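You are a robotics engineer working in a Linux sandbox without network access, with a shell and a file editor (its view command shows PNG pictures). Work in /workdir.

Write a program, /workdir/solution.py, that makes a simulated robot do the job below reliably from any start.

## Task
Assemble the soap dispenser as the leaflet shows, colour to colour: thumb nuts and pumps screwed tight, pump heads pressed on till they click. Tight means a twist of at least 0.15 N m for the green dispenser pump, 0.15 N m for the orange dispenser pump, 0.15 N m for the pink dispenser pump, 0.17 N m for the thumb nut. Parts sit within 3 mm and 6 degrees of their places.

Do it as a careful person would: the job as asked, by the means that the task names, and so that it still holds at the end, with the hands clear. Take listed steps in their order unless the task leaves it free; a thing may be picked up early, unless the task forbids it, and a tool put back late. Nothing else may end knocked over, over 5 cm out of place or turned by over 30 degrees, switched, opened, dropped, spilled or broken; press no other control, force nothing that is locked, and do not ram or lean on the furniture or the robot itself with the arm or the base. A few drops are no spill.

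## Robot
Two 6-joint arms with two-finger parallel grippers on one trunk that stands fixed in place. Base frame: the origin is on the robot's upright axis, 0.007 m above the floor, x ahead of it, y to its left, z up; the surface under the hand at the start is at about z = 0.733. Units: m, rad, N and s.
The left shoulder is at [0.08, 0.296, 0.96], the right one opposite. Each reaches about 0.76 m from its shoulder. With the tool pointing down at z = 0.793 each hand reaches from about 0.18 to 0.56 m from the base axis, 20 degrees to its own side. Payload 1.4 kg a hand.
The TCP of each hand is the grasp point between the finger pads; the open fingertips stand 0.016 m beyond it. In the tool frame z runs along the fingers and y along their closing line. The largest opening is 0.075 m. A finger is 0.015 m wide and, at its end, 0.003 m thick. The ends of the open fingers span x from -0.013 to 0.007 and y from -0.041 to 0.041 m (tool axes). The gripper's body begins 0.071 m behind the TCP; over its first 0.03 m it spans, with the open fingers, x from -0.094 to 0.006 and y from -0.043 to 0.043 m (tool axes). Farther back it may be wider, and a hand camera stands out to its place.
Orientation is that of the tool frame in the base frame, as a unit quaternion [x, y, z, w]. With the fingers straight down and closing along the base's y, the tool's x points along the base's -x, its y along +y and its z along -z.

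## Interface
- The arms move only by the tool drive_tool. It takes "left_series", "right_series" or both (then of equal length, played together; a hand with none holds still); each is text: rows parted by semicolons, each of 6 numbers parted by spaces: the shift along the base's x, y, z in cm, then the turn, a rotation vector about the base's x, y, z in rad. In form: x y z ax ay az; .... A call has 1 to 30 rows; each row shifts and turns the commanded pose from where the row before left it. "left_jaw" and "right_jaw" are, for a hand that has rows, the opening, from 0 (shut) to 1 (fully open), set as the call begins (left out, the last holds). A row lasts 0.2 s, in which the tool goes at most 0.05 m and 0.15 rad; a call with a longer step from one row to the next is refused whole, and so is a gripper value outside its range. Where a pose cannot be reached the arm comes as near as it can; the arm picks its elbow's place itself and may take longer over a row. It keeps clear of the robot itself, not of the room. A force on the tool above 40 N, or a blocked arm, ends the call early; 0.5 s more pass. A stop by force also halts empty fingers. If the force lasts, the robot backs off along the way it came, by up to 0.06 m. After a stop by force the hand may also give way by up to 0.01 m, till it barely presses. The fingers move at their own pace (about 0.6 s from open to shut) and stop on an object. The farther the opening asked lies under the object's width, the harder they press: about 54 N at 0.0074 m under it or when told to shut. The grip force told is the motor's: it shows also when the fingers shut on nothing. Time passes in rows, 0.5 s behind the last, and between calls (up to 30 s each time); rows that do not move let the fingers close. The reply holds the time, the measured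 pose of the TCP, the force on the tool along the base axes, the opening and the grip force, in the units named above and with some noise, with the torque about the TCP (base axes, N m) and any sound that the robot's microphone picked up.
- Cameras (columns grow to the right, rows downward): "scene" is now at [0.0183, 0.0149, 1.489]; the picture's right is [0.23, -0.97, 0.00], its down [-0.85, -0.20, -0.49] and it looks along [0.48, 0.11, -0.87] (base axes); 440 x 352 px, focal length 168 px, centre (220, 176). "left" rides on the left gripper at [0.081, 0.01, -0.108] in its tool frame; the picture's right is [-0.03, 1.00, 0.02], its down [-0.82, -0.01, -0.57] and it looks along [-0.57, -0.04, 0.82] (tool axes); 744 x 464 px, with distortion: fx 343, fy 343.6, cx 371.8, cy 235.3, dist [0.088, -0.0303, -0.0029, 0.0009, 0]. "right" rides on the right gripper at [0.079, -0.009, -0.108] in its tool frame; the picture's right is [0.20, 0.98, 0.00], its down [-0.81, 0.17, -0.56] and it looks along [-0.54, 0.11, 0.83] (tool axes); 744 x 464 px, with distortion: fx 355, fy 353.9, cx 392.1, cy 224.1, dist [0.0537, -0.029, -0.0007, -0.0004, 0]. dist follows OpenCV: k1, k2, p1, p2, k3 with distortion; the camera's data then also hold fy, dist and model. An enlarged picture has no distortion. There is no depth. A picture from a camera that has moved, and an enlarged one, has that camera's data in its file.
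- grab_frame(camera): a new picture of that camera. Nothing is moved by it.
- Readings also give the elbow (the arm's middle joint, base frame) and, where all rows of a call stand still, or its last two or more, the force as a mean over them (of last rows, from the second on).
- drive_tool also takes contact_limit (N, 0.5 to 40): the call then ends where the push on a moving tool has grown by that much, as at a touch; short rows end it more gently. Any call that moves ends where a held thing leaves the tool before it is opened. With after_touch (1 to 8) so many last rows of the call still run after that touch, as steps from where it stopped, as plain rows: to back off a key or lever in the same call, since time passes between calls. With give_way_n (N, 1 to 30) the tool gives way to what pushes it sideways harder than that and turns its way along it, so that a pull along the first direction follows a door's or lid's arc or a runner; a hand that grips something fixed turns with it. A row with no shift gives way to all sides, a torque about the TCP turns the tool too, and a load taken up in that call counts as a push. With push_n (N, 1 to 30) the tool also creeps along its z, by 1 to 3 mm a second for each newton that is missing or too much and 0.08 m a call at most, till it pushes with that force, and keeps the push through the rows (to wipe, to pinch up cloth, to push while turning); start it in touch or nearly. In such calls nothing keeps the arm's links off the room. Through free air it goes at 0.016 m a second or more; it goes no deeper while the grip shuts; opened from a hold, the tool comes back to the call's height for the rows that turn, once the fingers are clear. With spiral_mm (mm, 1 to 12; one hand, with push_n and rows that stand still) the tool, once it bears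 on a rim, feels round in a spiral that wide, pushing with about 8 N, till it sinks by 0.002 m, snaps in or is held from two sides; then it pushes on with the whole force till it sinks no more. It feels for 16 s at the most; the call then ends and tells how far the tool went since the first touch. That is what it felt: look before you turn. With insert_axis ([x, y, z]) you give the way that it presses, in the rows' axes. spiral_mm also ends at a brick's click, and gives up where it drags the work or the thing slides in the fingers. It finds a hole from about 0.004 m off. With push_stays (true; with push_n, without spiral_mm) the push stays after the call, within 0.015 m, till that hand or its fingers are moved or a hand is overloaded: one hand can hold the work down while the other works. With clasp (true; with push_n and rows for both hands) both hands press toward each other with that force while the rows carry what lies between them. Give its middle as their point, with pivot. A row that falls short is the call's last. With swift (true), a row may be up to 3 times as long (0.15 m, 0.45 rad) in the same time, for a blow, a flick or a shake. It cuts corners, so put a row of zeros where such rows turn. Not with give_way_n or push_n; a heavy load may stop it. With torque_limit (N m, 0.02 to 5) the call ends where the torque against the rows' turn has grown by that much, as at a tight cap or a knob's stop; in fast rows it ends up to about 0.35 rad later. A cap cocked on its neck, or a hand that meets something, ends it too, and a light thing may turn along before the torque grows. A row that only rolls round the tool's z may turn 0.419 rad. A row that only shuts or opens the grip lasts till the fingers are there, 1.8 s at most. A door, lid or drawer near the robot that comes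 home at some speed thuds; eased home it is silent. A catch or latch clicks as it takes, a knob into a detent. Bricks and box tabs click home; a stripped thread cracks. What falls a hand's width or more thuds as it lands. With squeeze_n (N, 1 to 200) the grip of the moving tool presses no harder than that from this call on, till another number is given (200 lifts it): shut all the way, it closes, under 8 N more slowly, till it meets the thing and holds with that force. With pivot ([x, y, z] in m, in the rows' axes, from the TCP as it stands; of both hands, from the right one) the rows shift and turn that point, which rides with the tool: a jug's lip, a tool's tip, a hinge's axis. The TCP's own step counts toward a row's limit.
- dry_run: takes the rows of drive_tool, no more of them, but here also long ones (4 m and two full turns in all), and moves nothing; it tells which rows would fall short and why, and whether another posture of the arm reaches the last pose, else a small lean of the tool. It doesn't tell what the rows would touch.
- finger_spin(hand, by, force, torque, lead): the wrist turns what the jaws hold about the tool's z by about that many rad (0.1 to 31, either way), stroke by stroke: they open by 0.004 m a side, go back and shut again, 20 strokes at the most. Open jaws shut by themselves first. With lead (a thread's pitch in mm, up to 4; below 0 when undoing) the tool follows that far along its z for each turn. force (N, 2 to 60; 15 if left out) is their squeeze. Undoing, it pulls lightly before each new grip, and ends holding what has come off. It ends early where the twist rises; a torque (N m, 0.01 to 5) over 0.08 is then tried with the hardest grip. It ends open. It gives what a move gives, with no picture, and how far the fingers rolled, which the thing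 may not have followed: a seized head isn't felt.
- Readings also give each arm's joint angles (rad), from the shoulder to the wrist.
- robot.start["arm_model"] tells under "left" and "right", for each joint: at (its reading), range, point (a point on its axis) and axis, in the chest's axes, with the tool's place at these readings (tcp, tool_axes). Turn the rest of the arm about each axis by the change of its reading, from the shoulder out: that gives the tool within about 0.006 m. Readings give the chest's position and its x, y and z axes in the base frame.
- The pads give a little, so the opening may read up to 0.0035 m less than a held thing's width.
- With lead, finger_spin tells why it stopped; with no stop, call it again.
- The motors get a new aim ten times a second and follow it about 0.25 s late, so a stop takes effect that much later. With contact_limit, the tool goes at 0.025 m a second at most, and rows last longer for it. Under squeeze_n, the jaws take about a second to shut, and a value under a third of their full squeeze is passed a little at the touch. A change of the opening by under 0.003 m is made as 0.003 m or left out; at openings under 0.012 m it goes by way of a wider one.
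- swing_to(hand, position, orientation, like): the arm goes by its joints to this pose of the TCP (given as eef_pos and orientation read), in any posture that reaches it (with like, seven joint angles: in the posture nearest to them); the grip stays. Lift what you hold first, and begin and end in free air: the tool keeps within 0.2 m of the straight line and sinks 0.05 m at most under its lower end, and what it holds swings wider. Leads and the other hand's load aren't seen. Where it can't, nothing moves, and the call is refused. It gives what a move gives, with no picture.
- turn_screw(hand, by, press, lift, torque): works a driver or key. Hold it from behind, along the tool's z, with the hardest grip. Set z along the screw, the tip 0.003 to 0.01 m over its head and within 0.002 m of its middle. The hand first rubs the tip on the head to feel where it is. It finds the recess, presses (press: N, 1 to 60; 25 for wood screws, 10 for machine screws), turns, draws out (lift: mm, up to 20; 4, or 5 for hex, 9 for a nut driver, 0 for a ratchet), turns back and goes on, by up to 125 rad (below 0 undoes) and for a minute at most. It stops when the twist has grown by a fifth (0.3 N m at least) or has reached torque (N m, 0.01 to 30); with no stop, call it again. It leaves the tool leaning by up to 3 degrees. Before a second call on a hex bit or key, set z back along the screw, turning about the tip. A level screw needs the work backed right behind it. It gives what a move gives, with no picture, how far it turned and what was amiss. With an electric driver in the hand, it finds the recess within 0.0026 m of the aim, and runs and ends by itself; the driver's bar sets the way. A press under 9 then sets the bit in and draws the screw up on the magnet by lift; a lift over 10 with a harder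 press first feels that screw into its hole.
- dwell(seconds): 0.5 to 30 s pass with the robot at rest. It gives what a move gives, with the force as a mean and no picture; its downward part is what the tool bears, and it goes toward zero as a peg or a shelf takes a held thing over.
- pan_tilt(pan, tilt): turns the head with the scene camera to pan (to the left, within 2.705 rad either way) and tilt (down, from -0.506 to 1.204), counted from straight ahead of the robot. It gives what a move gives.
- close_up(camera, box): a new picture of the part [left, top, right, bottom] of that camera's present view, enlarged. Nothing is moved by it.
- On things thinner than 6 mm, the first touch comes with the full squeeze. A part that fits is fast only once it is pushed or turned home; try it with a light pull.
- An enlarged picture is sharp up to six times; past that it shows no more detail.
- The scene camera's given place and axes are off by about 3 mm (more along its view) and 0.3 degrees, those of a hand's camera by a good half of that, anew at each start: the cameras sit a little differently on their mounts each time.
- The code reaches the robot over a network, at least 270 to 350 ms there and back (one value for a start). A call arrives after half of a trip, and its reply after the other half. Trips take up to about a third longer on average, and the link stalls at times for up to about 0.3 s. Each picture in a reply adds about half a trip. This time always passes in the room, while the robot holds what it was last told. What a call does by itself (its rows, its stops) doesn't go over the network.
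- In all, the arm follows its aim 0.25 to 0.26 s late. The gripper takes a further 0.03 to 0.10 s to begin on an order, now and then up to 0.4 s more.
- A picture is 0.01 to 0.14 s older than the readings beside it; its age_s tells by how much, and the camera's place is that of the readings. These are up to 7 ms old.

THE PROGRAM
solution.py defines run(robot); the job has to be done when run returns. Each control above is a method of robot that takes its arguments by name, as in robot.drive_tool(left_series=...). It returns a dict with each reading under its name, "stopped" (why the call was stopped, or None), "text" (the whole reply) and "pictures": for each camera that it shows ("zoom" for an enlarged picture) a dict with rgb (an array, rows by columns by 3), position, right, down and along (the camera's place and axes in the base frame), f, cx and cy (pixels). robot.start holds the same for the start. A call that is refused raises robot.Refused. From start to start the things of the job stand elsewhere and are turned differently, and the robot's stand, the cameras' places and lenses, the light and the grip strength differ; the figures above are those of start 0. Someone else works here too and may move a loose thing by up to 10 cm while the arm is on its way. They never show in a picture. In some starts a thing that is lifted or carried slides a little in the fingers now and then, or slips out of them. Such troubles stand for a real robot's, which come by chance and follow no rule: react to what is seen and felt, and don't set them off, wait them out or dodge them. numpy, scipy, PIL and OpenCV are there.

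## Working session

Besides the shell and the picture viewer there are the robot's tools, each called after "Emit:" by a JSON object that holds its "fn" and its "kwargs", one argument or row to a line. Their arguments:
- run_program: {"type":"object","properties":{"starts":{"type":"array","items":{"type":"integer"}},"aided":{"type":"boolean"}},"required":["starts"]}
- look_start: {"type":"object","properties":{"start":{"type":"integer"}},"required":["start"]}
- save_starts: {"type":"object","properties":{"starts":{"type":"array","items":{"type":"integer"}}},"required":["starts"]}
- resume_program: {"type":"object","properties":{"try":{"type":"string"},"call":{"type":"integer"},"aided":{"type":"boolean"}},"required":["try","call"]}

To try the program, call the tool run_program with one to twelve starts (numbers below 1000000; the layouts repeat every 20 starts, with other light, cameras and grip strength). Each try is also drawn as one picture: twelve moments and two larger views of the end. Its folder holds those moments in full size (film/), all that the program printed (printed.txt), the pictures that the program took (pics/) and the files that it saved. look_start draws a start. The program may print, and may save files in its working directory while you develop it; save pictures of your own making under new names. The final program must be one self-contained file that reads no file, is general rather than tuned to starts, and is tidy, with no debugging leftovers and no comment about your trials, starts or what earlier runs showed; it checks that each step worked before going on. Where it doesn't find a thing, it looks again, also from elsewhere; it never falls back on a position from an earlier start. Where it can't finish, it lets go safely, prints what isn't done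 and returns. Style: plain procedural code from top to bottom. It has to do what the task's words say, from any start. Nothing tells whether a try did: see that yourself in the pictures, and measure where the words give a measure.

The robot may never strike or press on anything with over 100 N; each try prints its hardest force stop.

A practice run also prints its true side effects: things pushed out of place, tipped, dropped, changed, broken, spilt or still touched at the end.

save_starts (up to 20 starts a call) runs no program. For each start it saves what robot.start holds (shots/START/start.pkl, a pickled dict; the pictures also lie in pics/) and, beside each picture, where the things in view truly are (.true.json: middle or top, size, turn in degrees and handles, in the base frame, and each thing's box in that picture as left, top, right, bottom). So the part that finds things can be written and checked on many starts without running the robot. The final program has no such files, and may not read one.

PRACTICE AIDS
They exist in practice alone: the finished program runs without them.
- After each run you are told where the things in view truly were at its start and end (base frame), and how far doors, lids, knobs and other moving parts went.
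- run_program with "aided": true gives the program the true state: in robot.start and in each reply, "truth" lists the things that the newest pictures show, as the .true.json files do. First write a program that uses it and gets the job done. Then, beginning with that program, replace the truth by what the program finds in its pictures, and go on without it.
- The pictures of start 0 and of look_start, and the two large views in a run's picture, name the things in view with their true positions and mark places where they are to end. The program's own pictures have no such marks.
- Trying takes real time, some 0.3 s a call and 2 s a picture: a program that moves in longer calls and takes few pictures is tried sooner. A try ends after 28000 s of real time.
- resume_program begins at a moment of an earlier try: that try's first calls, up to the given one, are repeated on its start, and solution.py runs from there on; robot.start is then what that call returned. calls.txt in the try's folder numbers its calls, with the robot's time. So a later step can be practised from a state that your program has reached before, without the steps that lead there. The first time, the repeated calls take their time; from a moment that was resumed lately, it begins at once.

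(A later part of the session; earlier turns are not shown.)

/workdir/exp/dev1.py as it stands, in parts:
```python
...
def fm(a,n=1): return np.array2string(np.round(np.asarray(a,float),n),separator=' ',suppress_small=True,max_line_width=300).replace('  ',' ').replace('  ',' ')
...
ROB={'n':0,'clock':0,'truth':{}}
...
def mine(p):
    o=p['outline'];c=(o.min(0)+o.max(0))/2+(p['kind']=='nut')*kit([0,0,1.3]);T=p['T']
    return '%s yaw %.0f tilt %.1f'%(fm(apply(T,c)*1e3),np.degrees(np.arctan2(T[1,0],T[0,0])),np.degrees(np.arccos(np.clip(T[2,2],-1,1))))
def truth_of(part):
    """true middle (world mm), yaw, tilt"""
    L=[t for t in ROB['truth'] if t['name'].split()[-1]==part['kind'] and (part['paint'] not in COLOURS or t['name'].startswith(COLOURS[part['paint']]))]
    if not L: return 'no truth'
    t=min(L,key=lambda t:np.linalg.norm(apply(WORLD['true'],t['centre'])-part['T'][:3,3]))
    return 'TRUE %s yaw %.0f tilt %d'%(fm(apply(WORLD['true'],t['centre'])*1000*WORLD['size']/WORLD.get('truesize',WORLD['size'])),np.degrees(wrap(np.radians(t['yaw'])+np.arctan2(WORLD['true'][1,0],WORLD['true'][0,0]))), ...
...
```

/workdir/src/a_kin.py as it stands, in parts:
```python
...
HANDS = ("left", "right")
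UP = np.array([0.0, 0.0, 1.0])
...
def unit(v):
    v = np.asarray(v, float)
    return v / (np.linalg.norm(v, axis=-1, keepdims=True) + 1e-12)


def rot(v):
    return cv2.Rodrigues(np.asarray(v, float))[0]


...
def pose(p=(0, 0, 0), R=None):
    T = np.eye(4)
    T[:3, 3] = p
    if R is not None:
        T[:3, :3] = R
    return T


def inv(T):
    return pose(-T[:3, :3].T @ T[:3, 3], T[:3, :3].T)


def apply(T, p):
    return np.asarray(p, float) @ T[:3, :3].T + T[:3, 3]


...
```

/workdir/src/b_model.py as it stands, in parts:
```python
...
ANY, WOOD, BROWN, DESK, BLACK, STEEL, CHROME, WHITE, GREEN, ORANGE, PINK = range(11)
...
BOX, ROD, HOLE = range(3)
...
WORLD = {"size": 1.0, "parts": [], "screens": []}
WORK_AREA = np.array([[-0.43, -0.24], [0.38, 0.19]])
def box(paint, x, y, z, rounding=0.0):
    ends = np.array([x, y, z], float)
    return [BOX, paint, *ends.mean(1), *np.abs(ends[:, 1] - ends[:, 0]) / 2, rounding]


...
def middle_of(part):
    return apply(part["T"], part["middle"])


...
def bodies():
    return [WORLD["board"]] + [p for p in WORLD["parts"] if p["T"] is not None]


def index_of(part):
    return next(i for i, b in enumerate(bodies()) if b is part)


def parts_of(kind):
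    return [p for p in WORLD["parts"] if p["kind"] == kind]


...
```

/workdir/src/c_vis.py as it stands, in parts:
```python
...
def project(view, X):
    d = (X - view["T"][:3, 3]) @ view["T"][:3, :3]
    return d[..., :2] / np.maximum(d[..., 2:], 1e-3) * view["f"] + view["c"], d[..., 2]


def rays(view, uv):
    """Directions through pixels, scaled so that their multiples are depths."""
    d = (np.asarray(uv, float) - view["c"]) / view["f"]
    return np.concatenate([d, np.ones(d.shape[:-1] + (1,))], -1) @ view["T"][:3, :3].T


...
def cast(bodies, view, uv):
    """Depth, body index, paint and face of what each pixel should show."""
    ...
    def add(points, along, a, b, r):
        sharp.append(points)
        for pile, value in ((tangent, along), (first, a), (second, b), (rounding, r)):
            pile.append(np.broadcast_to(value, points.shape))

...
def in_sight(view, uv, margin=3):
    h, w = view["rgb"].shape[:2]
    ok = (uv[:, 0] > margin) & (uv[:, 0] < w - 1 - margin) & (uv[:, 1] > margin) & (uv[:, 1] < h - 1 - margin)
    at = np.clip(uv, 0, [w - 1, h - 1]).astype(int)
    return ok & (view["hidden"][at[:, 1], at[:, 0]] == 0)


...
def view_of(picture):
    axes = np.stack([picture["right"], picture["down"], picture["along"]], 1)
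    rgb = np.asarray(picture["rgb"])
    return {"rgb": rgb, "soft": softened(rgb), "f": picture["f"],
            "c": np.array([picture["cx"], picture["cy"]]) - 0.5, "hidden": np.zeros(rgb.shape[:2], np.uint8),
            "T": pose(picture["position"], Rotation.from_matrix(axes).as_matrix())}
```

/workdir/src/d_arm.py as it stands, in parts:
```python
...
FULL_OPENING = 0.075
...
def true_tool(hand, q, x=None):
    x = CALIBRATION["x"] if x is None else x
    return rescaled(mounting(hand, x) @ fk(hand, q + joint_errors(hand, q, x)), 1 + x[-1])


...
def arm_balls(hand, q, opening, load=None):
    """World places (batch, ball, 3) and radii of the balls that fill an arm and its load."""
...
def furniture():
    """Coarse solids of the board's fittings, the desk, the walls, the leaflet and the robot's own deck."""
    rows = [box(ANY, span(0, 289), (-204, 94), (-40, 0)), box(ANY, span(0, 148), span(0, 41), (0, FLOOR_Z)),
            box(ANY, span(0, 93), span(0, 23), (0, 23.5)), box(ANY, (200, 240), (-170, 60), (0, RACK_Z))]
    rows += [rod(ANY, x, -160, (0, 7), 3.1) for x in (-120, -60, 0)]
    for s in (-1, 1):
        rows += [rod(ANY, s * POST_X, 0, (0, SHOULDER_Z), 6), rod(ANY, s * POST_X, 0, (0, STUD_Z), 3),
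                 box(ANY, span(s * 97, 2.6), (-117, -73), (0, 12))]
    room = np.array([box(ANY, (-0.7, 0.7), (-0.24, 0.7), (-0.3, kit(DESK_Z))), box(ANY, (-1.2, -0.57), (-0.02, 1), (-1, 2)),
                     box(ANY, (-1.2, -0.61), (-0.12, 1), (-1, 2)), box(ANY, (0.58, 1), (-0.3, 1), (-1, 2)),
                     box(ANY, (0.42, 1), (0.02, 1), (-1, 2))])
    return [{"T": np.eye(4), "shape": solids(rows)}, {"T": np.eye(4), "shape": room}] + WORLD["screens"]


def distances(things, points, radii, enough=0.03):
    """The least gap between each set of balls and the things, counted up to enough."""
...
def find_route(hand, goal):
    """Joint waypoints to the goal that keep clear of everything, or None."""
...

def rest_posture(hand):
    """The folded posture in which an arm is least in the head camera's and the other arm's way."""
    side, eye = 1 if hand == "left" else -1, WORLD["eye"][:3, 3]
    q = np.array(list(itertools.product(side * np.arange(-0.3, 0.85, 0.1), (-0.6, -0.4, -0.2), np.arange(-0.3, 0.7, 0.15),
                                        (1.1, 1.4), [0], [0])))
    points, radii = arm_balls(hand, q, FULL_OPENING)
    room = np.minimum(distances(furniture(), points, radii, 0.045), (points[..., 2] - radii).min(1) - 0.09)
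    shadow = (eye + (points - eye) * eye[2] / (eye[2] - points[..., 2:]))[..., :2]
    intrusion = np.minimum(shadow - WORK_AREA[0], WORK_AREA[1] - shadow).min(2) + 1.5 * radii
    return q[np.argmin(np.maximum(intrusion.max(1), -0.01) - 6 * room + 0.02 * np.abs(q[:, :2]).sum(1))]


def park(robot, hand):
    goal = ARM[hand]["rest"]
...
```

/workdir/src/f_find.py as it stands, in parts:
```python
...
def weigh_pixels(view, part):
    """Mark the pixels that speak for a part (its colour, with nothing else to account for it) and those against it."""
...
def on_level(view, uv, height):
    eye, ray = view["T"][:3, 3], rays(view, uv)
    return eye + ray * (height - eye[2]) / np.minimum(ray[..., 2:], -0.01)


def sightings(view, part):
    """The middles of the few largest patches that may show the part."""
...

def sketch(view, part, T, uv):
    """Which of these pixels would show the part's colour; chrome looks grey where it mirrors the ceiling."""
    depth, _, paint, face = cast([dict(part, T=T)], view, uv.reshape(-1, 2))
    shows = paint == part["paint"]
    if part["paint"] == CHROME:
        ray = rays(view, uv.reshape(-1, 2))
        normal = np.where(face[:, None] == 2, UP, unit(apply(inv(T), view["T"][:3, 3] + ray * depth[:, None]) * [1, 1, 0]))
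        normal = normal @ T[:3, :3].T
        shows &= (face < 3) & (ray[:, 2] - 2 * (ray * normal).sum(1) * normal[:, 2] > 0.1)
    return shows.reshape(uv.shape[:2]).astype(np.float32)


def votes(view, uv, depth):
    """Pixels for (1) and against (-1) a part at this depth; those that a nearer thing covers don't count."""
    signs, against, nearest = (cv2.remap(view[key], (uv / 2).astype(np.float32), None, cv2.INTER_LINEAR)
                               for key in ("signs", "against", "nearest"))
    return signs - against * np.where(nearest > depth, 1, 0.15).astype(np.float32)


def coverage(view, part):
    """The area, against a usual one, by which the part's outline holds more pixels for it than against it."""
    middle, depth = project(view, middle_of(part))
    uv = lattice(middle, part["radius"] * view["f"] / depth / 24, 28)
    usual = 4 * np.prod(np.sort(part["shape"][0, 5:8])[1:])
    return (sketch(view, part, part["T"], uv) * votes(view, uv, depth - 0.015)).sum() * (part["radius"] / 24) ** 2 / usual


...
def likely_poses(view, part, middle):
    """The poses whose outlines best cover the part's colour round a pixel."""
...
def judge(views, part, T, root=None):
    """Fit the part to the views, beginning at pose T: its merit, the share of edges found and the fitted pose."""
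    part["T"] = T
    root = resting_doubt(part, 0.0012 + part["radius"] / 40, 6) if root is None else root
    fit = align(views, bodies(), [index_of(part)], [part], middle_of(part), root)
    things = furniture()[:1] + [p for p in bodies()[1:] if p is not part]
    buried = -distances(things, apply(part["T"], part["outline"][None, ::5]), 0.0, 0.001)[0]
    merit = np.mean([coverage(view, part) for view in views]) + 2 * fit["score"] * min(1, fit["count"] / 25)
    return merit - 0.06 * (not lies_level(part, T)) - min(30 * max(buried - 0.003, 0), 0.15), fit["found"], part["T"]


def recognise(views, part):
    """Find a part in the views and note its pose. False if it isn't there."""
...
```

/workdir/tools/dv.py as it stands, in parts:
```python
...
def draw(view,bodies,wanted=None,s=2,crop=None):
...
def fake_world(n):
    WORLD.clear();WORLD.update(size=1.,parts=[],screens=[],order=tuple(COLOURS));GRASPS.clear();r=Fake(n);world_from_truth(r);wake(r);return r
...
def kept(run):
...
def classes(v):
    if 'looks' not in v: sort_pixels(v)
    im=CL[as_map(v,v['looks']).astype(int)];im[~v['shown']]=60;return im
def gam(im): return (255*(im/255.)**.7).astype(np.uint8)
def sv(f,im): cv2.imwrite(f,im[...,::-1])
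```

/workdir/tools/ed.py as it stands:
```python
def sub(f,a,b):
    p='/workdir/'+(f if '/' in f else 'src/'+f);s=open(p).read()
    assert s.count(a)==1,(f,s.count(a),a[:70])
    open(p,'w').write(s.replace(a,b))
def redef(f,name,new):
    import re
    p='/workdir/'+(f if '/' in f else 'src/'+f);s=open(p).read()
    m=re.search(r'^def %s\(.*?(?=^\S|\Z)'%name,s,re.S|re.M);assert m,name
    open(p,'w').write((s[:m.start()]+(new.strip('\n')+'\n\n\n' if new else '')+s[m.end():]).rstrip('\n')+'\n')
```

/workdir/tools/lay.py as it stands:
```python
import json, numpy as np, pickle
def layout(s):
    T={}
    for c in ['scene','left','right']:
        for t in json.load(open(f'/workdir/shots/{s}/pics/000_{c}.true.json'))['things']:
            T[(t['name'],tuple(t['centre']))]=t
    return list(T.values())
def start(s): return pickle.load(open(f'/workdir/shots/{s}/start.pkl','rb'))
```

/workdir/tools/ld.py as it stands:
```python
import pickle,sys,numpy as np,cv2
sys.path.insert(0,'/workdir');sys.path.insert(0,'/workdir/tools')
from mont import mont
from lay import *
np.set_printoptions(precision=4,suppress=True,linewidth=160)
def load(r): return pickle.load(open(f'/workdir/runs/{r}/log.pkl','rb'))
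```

```bash
cd /workdir/tools && python3 -c "
from dv import *
ims=[]
for r in (1,18,4,12):
  R=fake_world(r);v=dict(view_of(R.start['pictures']['scene']),T=WORLD['eye'])
  im=cv2.resize(gam(v['rgb']),None,fx=1.7,fy=1.7,interpolation=cv2.INTER_CUBIC)
  def ln(a,b,c):
    uv,d=project(v,np.linspace(a,b,40))
    for u in uv[d>.03]: cv2.circle(im,((u+.5)*1.7).clip(-1e4,1e4).astype(int).tolist(),1,c,-1)
  ln([-.57,-.02,-.012],[-.57,.6,-.012],(255,0,0));ln([-.57,-.02,-.75],[-.57,-.02,.6],(255,0,0));ln([-.61,-.12,-.75],[-.61,-.12,.6],(255,255,0))
  ln([.58,-.3,-.012],[.58,.6,-.012],(0,255,255));ln([-.62,-.235,-.012],[.62,-.235,-.012],(0,0,255));ln([.42,.02,-.012],[.42,.6,-.012],(0,255,0))
  ims.append(im)
sv('/tmp/c.png',np.concatenate([np.concatenate(ims[:2],1),np.concatenate(ims[2:4],1)]))
"
```

```text
(no output)
```

View /tmp/c.png

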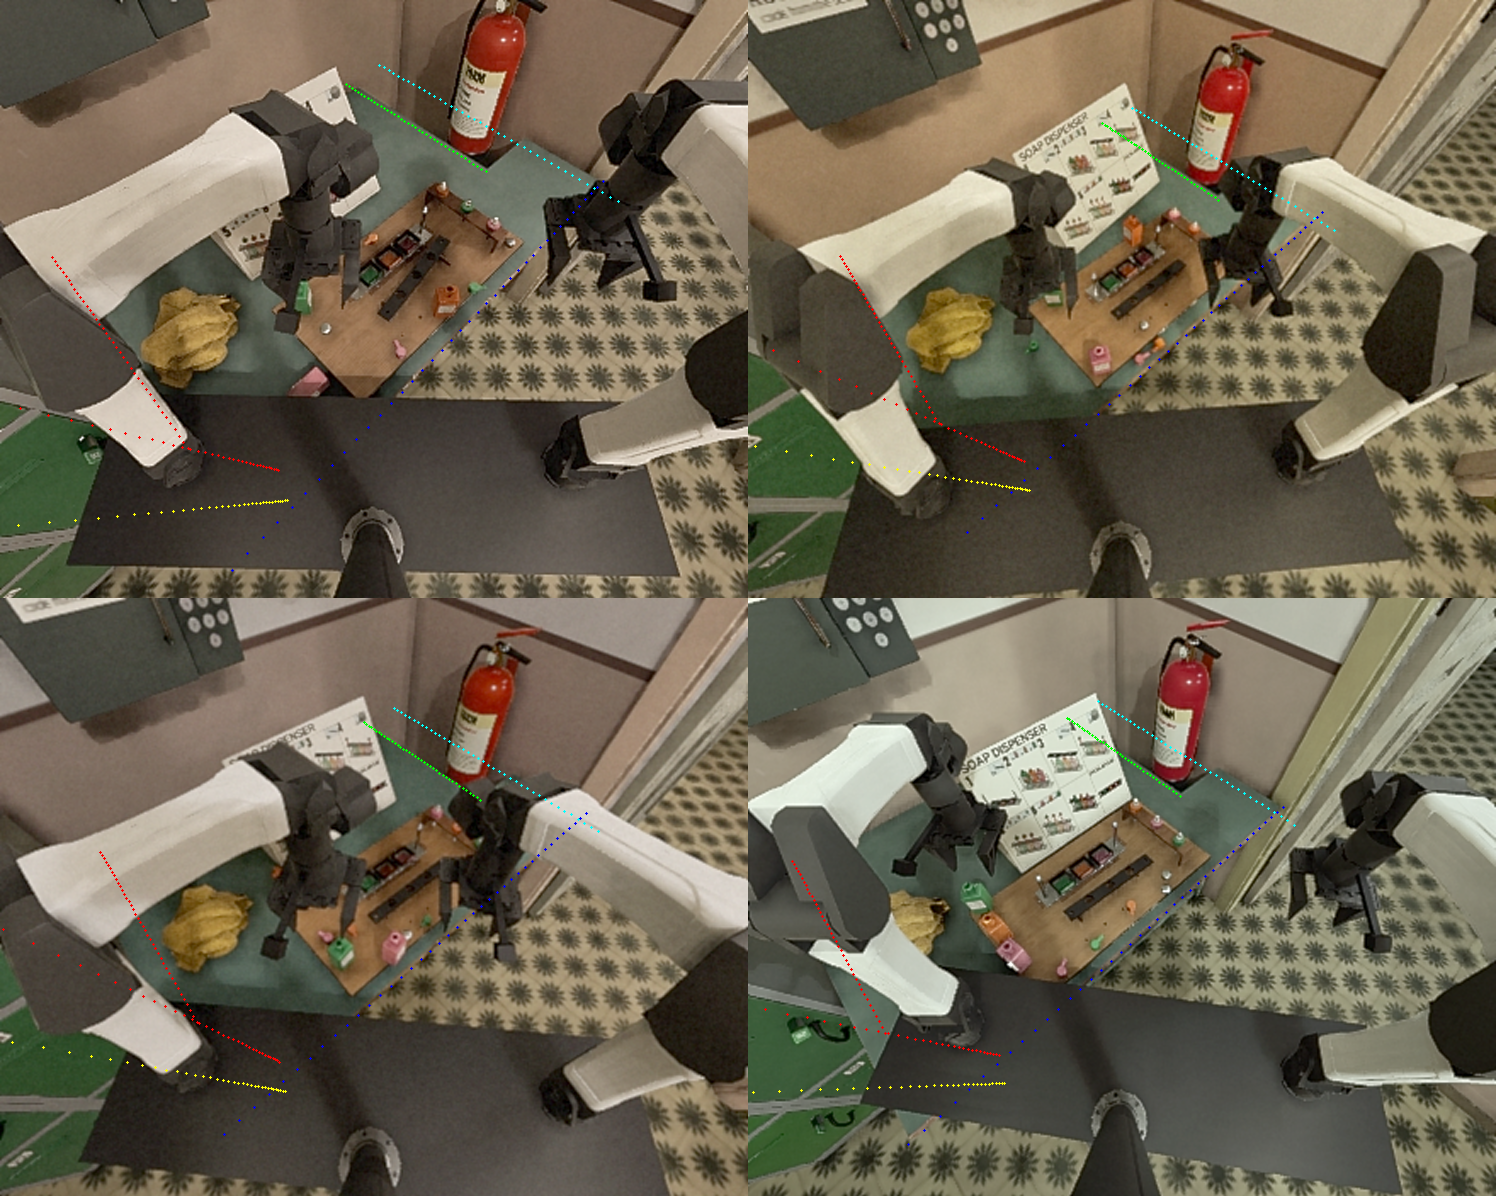

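```bash
cd /workdir/tools && python3 -c "
from dv import *
ims=[]
for r in (12,15,0,18):
  R=fake_world(r);v=dict(view_of(R.start['pictures']['scene']),T=WORLD['eye']);s=3.4
  im=cv2.resize(gam(v['rgb']),None,fx=s,fy=s,interpolation=cv2.INTER_CUBIC)
  for x in (-.6,-.65,-.7,-.75):
    for y in np.arange(-.1,.21,.05):
      u=((project(v,np.array([x,y,-.012]))[0]+.5)*s).astype(int).tolist();cv2.circle(im,u,3,(255,0,0) if abs(y)<.01 else (255,255,0) if x==-.6 else (0,255,255),-1)
  ims.append(im[500:,:370])
sv('/tmp/c.png',np.concatenate(ims,1))
"; python3 -c "
from lay import *
for t in layout(18):
  if t['name'].split()[-1] not in('bottle','bar','nut','pump','head'): print({k:t[k] for k in('name','centre','size','yaw')})"
```

```text
{'name': 'dispenser board', 'centre': [0.527, -0.09, 0.763], 'size': [0.537, 0.278, 0.062], 'yaw': -52.0}Traceback (most recent call last):
  File "<string>", line 4, in <module>
    if t['name'].split()[-1] not in('bottle','bar','nut','pump','head'): print({k:t[k] for k in('name','centre','size','yaw')})
                                                                                  ~^^^
KeyError: 'size'
```

View /tmp/c.png

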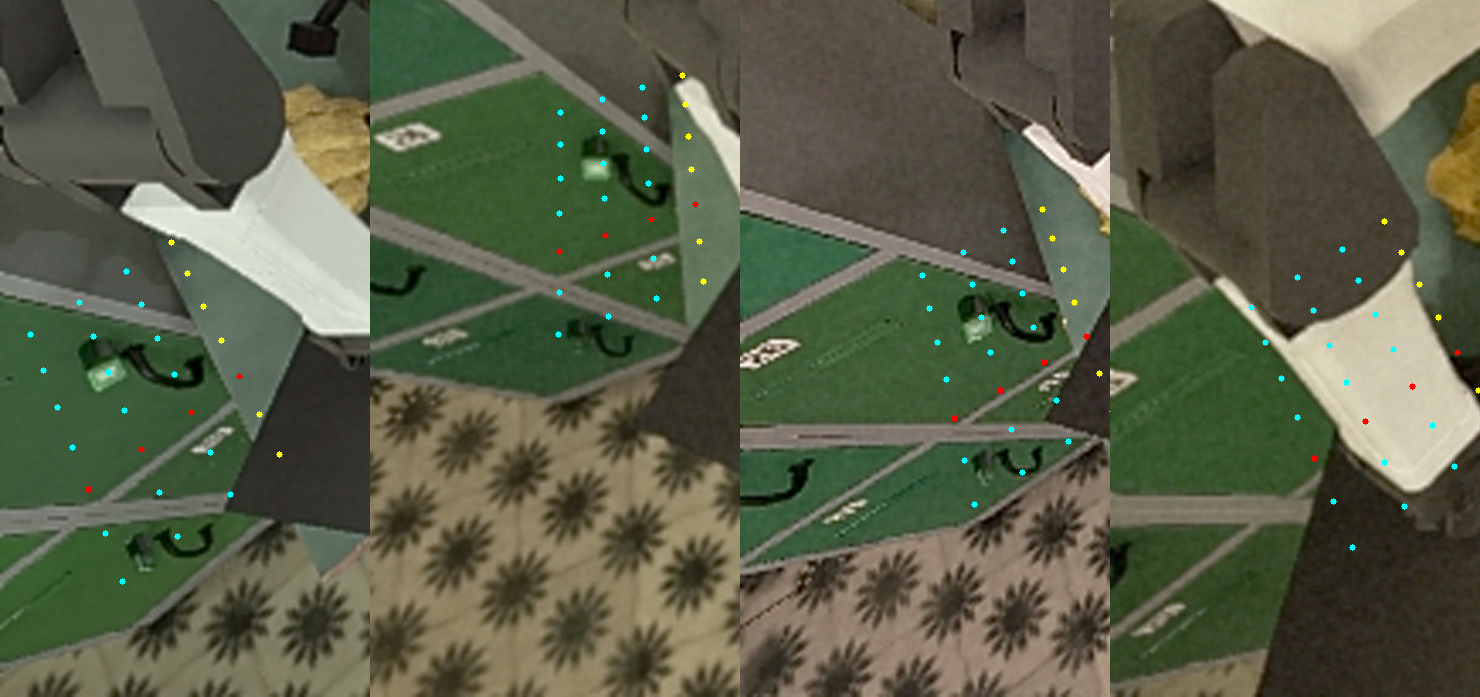

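```bash
cd /workdir/tools && python3 - <<'E'
from ed import *
sub('d_arm.py','''box(ANY, (-1.2, -0.57), (-0.02, 1), (-1, 2)),
                     box(ANY, (-1.2, -0.61), (-0.12, 1), (-1, 2)), box''','''box(ANY, (-1.2, -0.6), (0.03, 1), (-1, 2)),
                     box(ANY, (-0.7, -0.39), (0.01, 1), (-1, 0.04)), box''')
redef('d_arm.py','rest_posture','''
def rest_posture(hand):
    """The folded posture in which an arm is least in the head camera's and the other arm's way."""
    side, eye = 1 if hand == "left" else -1, WORLD["eye"][:3, 3]
    q = np.array([[side * turn, back, fold, 1.3, 0, 0] for turn in np.arange(0, 0.85, 0.05) for back in (-0.5, -0.4, -0.3)
                  for fold in (0.1, 0.25, 0.4)])
    points, radii = arm_balls(hand, q, FULL_OPENING)
    room = np.minimum(distances(furniture(), points, radii, 0.045), (points[..., 2] - radii).min(1) - 0.09)
    shadow = eye + (points - eye) * eye[2] / (eye[2] - points[..., 2:])
    covered = np.array([points, shadow])[..., :2]
    intrusion = (np.minimum(covered - WORK_AREA[0], WORK_AREA[1] - covered).min(3) + radii).max((0, 2))
    return q[np.argmin(np.maximum(intrusion, 0) - 6 * room + 0.02 * np.abs(q[:, :2]).sum(1))]
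''')
redef('f_find.py','sketch','''
def sketch(view, part, T, uv):
    """Which of these pixels may show the part's colour, and which have to.

    Faces seen edge-on mirror what lies round them, and chrome looks grey only where it mirrors the ceiling."""
    depth, _, paint, face = cast([dict(part, T=T)], view, uv.reshape(-1, 2))
    ray = rays(view, uv.reshape(-1, 2))
    outward = unit(apply(inv(T), view["T"][:3, 3] + ray * depth[:, None]) * [1, 1, 0])
    flat = (face == 2) | (part["shape"][0, 0] == BOX)
    normal = np.where(flat[:, None], np.eye(3)[face % 3], outward) @ T[:3, :3].T
    facing = (unit(ray) * normal).sum(1)
    may = paint == part["paint"]
    if part["paint"] == CHROME:
        may &= (face < 3) & (unit(ray)[:, 2] - 2 * facing * normal[:, 2] > 0.1)
    must = may * np.clip(np.abs(facing) / 0.5, 0.3, 1) ** 2
    return np.c_[may, must].reshape(uv.shape).astype(np.float32)
''')
sub('f_find.py','''    return signs - against * np.where(nearest > depth, 1, 0.15).astype(np.float32)''','''    return np.dstack([signs, -against * np.where(nearest > depth, 1, 0.15)]).astype(np.float32)''')
sub('f_find.py','''    merit = np.mean([coverage(view, part) for view in views]) + 2 * fit["score"] * min(1, fit["count"] / 25)
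''','''    merit = np.mean([coverage(view, part) for view in views]) * min(1, fit["found"] / 0.35) ** 2
    merit += 2 * fit["score"] * min(1, fit["count"] / 25)
''')
E
cat > ev.py <<'E'
from dv import *
import sys
def true_parts(s):
    L=layout(s%20);tr={t['name']:t for t in L};hd=tr['dispenser holder']
    return L,inv(pose(hd['centre'][:2]+[hd['foot_top_z'][0]],rot(UP*np.radians(tr['dispenser board']['yaw']))))
import dv
for run in sys.argv[1:]:
  s=int(run.split('start')[1]);print('==',run);M=[]
  for w,V,W in kept(run):
    WORLD.update(W);ROB['truth'],WORLD['true']=true_parts(s)
    if w=='overview':
      for p in WORLD['parts']: p.update(T=None,last=None)
      P=parts_of('bottle')+WORLD['parts']
    else:
      P=[p for p in WORLD['parts'] if p['name']==w and p['T'] is not None]
      if not V or not P: continue
      P=[min(P,key=lambda p:np.linalg.norm(project(V[0],middle_of(p))[0]-[372,150]))]
    for p in P:
      F=[];dv.trace=lambda what,*a:F.extend(a[1])
      recognise(V,p)
      if not F: print(w,p['name'],'none');continue
      q=dict(p,T=F[0][2]);a,b=mine(q),truth_of(q);g=lambda x:np.array(x.split('[')[1].split(']')[0].split()+[x.split()[-1]],float)
      bad='TRUE' not in b or np.linalg.norm((g(a)-g(b))*[1,1,1,.4])>4
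      if bad or F[0][0]<.75: print(w[:4],p['name'],'%.2f %.2f'%F[0][:2],'SURE' if p['sure'] else '',a,b if bad else 'ok')
E
python3 -c "
from dv import *
for r in (0,1,4,11,12,18):
  fake_world(r);s=''
  for h in HANDS:
    t=time.time();q=rest_posture(h);R=find_route(h,q)
    s+=' %s room %.0f %s at %s'%(fm(q[:3],2),1e3*distances(furniture(),*arm_balls(h,q[None],.075),.06)[0],R and len(R),fm(true_tool(h,q)[:3,3],2))
  print(r,s)
"; (python3 ev.py 016_start25 017_start2{1,2,4,6,8} >/tmp/e1 & python3 ev.py 017_start3{0,4,5,7,8,9} >/tmp/e2; wait; cat /tmp/e1 /tmp/e2)
```

```text
0  [ 0.8 -0.3 0.1] room 50 1 at [-0.4 0.12 0.34] [-0. -0.3 0.1] room 52 1 at [ 0.16 -0.42 0.34]
1  [ 0.3 -0.5 0.1] room 44 1 at [-0.45 0.1 0.37] [-0. -0.3 0.1] room 44 1 at [ 0.04 -0.34 0.33]
4  [ 0.4 -0.4 0.1] room 51 1 at [-0.48 0.06 0.35] [-0. -0.3 0.1] room 53 1 at [ 0.02 -0.41 0.33]
11  [ 0.7 -0.3 0.1] room 47 1 at [-0.48 0.11 0.33] [-0. -0.3 0.1] room 46 1 at [ 0.05 -0.43 0.33]
12  [ 0.8 -0.3 0.1] room 53 1 at [-0.39 0.06 0.33] [-0. -0.3 0.1] room 44 1 at [ 0.15 -0.49 0.33]
18  [ 0.1 -0.5 0.1] room 48 1 at [-0.48 -0. 0.38] [-0.05 -0.3 0.1 ] room 51 1 at [ 0.03 -0.37 0.34]
== 016_start25
over bar 1.77 0.93  [-464.6 -8.6 -8.4] yaw 139 tilt 0.0 TRUE [-23.4 -94.6 15.8] yaw 177 tilt 0
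over nut 0.98 0.74  [ 191.6 -186.9 -4.4] yaw -0 tilt 0.0 TRUE [ 185.2 -189.7 7.9] yaw 169 tilt 0
nut nut 0.69 0.56  [ 54.2 -212.4 1.2] yaw 0 tilt 42.3 ok
== 017_start21
== 017_start22
over nut 0.83 0.70  [ -0.1 107.7 -0.7] yaw -1 tilt 90.0 TRUE [ -0. 111.6 -2. ] yaw 1 tilt 90
== 017_start24
over orange bottle 0.06 0.44  [234.8 -63.6 10.2] yaw 87 tilt 90.0 TRUE [-219.5 146.7 6. ] yaw 2 tilt 90
over orange bottle 0.06 0.44  [234.8 -63.6 10.2] yaw 87 tilt 90.0 TRUE [-219.5 146.7 6. ] yaw 2 tilt 90
gree green head 1.44 0.81 SURE [ 54.9 -148.5 10.3] yaw -89 tilt 0.0 TRUE [ -38.5 -183.2 10. ] yaw -81 tilt 0
== 017_start26
gree green bottle 1.27 0.64 SURE [-241.4 -187.2 50.3] yaw 50 tilt 0.0 TRUE [-231.6 -173. 50.4] yaw 45 tilt 0
oran orange head 1.44 0.38  [-203.1 -81.1 10.6] yaw 126 tilt 0.0 TRUE [-152. -143.7 10.9] yaw 110 tilt 0
nut nut 0.70 0.56  [ 12.1 -221.6 -0.7] yaw 4 tilt 90.0 ok
== 017_start28
over orange pump 1.64 0.86  [248. 47. 15.1] yaw 128 tilt 90.0 TRUE [219.7 24. 49.6] yaw 44 tilt 0
== 017_start30
over orange head 0.49 0.28  [-253.1 -137.5 8.6] yaw -123 tilt 90.0 TRUE [-256.7 -137.1 9.9] yaw -68 tilt 0
over nut 0.47 0.64  [146.7 22. 11.2] yaw 135 tilt 90.0 TRUE [152.8 29.6 7.9] yaw 120 tilt 0
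nut nut 0.43 0.50  [ 114.5 -207.7 -0.5] yaw -135 tilt 90.0 TRUE [ 113.8 -205.  1. ] yaw -130 tilt 38
nut nut none
nut nut none
== 017_start34
over pink pump 1.61 0.86 SURE [209. 24.4 46.3] yaw -0 tilt 0.0 no truth
over nut 0.84 0.71  [50.1 98.9 -0.5] yaw 71 tilt 90.0 TRUE [ 48.9 101.6 1. ] yaw -164 tilt 38
pink pink pump 1.49 0.86 SURE [208.9 24. 46.5] yaw -0 tilt 0.0 no truth
== 017_start35
nut nut 0.37 0.37  [121.6 53.5 7.8] yaw -0 tilt 0.0 ok
nut nut 1.18 0.85  [175.9 61.7 7.9] yaw 0 tilt 0.0 TRUE [122.5 52.7 7.9] yaw 135 tilt 0
== 017_start37
== 017_start38
over green bottle 0.49 0.43  [-313.6 -47.8 33.8] yaw 19 tilt 0.0 TRUE [-196.8 50. 45.7] yaw -38 tilt 0
over green bottle 0.49 0.43  [-313.6 -47.8 33.8] yaw 19 tilt 0.0 TRUE [-196.8 50. 45.7] yaw -38 tilt 0
over orange pump 1.64 0.86  [226.2 -33.9 13.6] yaw 120 tilt 90.0 TRUE [199.4 -48.3 44.8] yaw 0 tilt 0
== 017_start39
over pink head 2.10 0.78  [-128. -173.3 -1.9] yaw -136 tilt 0.0 TRUE [-129.6 -175.6 9.9] yaw -136 tilt 0
over nut 1.19 0.81  [ 129.4 -175.4 -4.2] yaw -0 tilt 0.0 TRUE [ 123.1 -176.8 6.9] yaw 29 tilt 0
over nut 1.12 0.86  [ 82.9 -174.2 -4.3] yaw -0 tilt 0.0 TRUE [ 78.2 -176.2 6.9] yaw 55 tilt 0
```

```bash
cd /workdir/tools && cat > nutv.py <<'E'
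from dv import *
import dv
rows=[]
for run,P in (('016_start25',(54,-212)),('017_start26',(12,-220)),('017_start30',(114,-205)),('017_start34',(49,101)),('017_start22',(0,111))):
  for w,V,W in kept(run):
    WORLD.update(W);ps=[p for p in parts_of('nut') if p['T'] is not None and np.linalg.norm(middle_of(p)[:2]*1e3-P)<12]
    if w!='nut' or not ps or not all(in_sight(v,project(v,middle_of(ps[0])[None])[0])[0] and project(v,middle_of(ps[0]))[1]<.3 for v in V): continue
    p=ps[0];F=[];dv.trace=lambda what,*a:F.extend(a[1]);recognise(V,p);p['T']=F[0][2]
    seen=set();o=[]
    for f in F:
      k=round(f[2][2,2],1)
      if k not in seen: seen.add(k);o.append('%.0f: %.2f %.2f c%.2f'%(np.degrees(np.arccos(np.clip(f[2][2,2],-1,1))),f[0],f[1],np.mean([coverage(v,dict(p,T=f[2])) for v in V])))
    print(run,o)
    ims=[]
    for v in V:
      u=project(v,middle_of(p))[0]
      ims+=[draw(v,bodies(),[index_of(p)],3,(middle_of(p),240)),cv2.getRectSubPix(cv2.resize(classes(v),None,fx=6,fy=6,interpolation=0),(240,240),tuple(map(float,u*3)))]
    rows.append(np.concatenate(ims));break
sv('/tmp/c.png',np.concatenate(rows,1))
E
python3 nutv.py
```

```text
016_start25 ['42: 0.69 0.56 c0.33', '138: 0.60 0.53 c0.29', '0: 0.48 0.68 c-0.03', '90: 0.46 0.44 c0.17', '106: 0.40 0.36 c0.23', '180: 0.40 0.55 c-0.03', '75: 0.38 0.36 c0.22', '85: 0.34 0.37 c0.18', '96: 0.24 0.28 c0.17']
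017_start26 ['90: 0.70 0.56 c0.36', '62: 0.63 0.58 c0.34', '120: 0.55 0.47 c0.33', '0: 0.53 0.53 c0.20', '106: 0.51 0.48 c0.27', '71: 0.50 0.49 c0.27', '112: 0.48 0.47 c0.21', '66: 0.47 0.50 c0.21', '180: 0.45 0.50 c0.13', '34: 0.32 0.41 c0.09']
017_start30 ['90: 0.43 0.50 c0.12', '0: 0.42 0.37 c0.19', '180: 0.39 0.36 c0.16']
017_start34 ['38: 0.80 0.84 c0.20', '142: 0.72 0.77 c0.18', '90: 0.64 0.55 c0.23', '93: 0.63 0.62 c0.24', '86: 0.62 0.66 c0.24', '114: 0.61 0.64 c0.26', '0: 0.52 0.36 c0.27', '180: 0.52 0.40 c0.25', '68: 0.51 0.61 c0.17']
017_start22 ['90: 0.91 0.89 c0.31', '85: 0.55 0.63 c0.16', '98: 0.52 0.63 c0.13', '0: 0.47 0.65 c0.08', '109: 0.45 0.51 c0.20', '72: 0.44 0.49 c0.20', '57: 0.42 0.52 c0.19', '68: 0.40 0.56 c0.13', '115: 0.39 0.54 c0.13', '48: 0.35 0.51 c0.08', '130: 0.34 0.45 c0.09', '180: 0.16 0.31 c0.12', '53: -0.11 0.00 c0.26']
```

View /tmp/c.png

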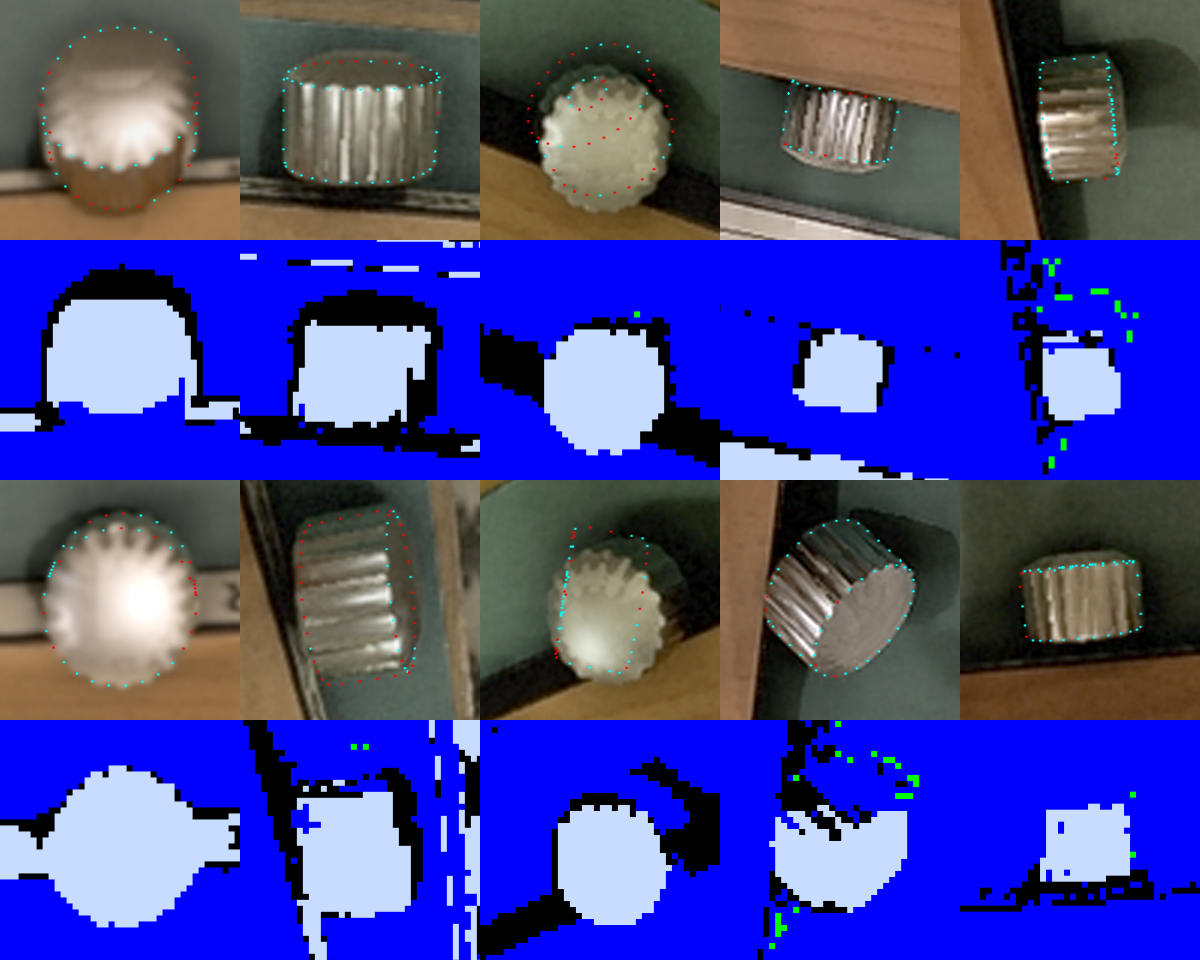

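```bash
cd /workdir/tools && python3 -c "
from dv import *
ims=[]
for run,P in (('017_start26',(12,-221,0)),('017_start22',(0,111,0)),('017_start34',(49,101,1))):
  for w,V,W in kept(run)[-2:]:
    for v in V:
      u,d=project(v,np.array(P)/1e3)
      if in_sight(v,u[None])[0] and d<.3 and abs(u[0]-380)<60:
        s=d/v['f']*8000;ims.append(cv2.warpAffine(gam(v['rgb']),np.c_[np.eye(2)*s,130-s*u],(260,260),flags=cv2.INTER_CUBIC))
sv('/tmp/c.png',np.concatenate(ims[:6],1))
w,V,W=[k for k in kept('017_start30') if k[0]=='nut'][0];WORLD.update(W);p=[p for p in parts_of('nut') if p['T'] is not None][0]
for v in V:
  weigh_pixels(v,p)
  for m in sightings(v,p): print(m,fm(on_level(v,m,.005)*1e3),[mine(dict(p,T=T)) for T in likely_poses(v,p,m)][:5])
print(mine(p),judge(V,p,p['T'])[:2],mine(p),WORLD['size'])
"
```

```text
[374.9821  99.7857] [ 114.4 -215.8 5. ] ['[ 113.7 -206.2 -4.3] yaw 0 tilt 0.0', '[ 113.7 -206.2 -6.7] yaw 0 tilt 180.0', '[ 114.7 -210.3 -0.6] yaw 120 tilt 90.0', '[ 112.6 -211.5 -0.6] yaw -60 tilt 90.0', '[ 118.7 -220. -0.6] yaw 30 tilt 90.0']
[360.9254 103.8507] [ 111. -212.4 5. ] ['[ 114.7 -211.9 -0.6] yaw 45 tilt 90.0', '[ 112.9 -210.2 -0.6] yaw -135 tilt 90.0', '[ 114.7 -206.7 -4.3] yaw 0 tilt 0.0', '[ 113.6 -215.5 -0.6] yaw 15 tilt 90.0', '[ 115.3 -205.9 -6.7] yaw 0 tilt 180.0']
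[ 113.6 -206.1 0.9] yaw 0 tilt 38.6 (np.float64(0.8254589064958164), np.float64(0.8155339805825242)) [ 113.8 -205.6 0.7] yaw 0 tilt 38.6 0.9474052001180138
```

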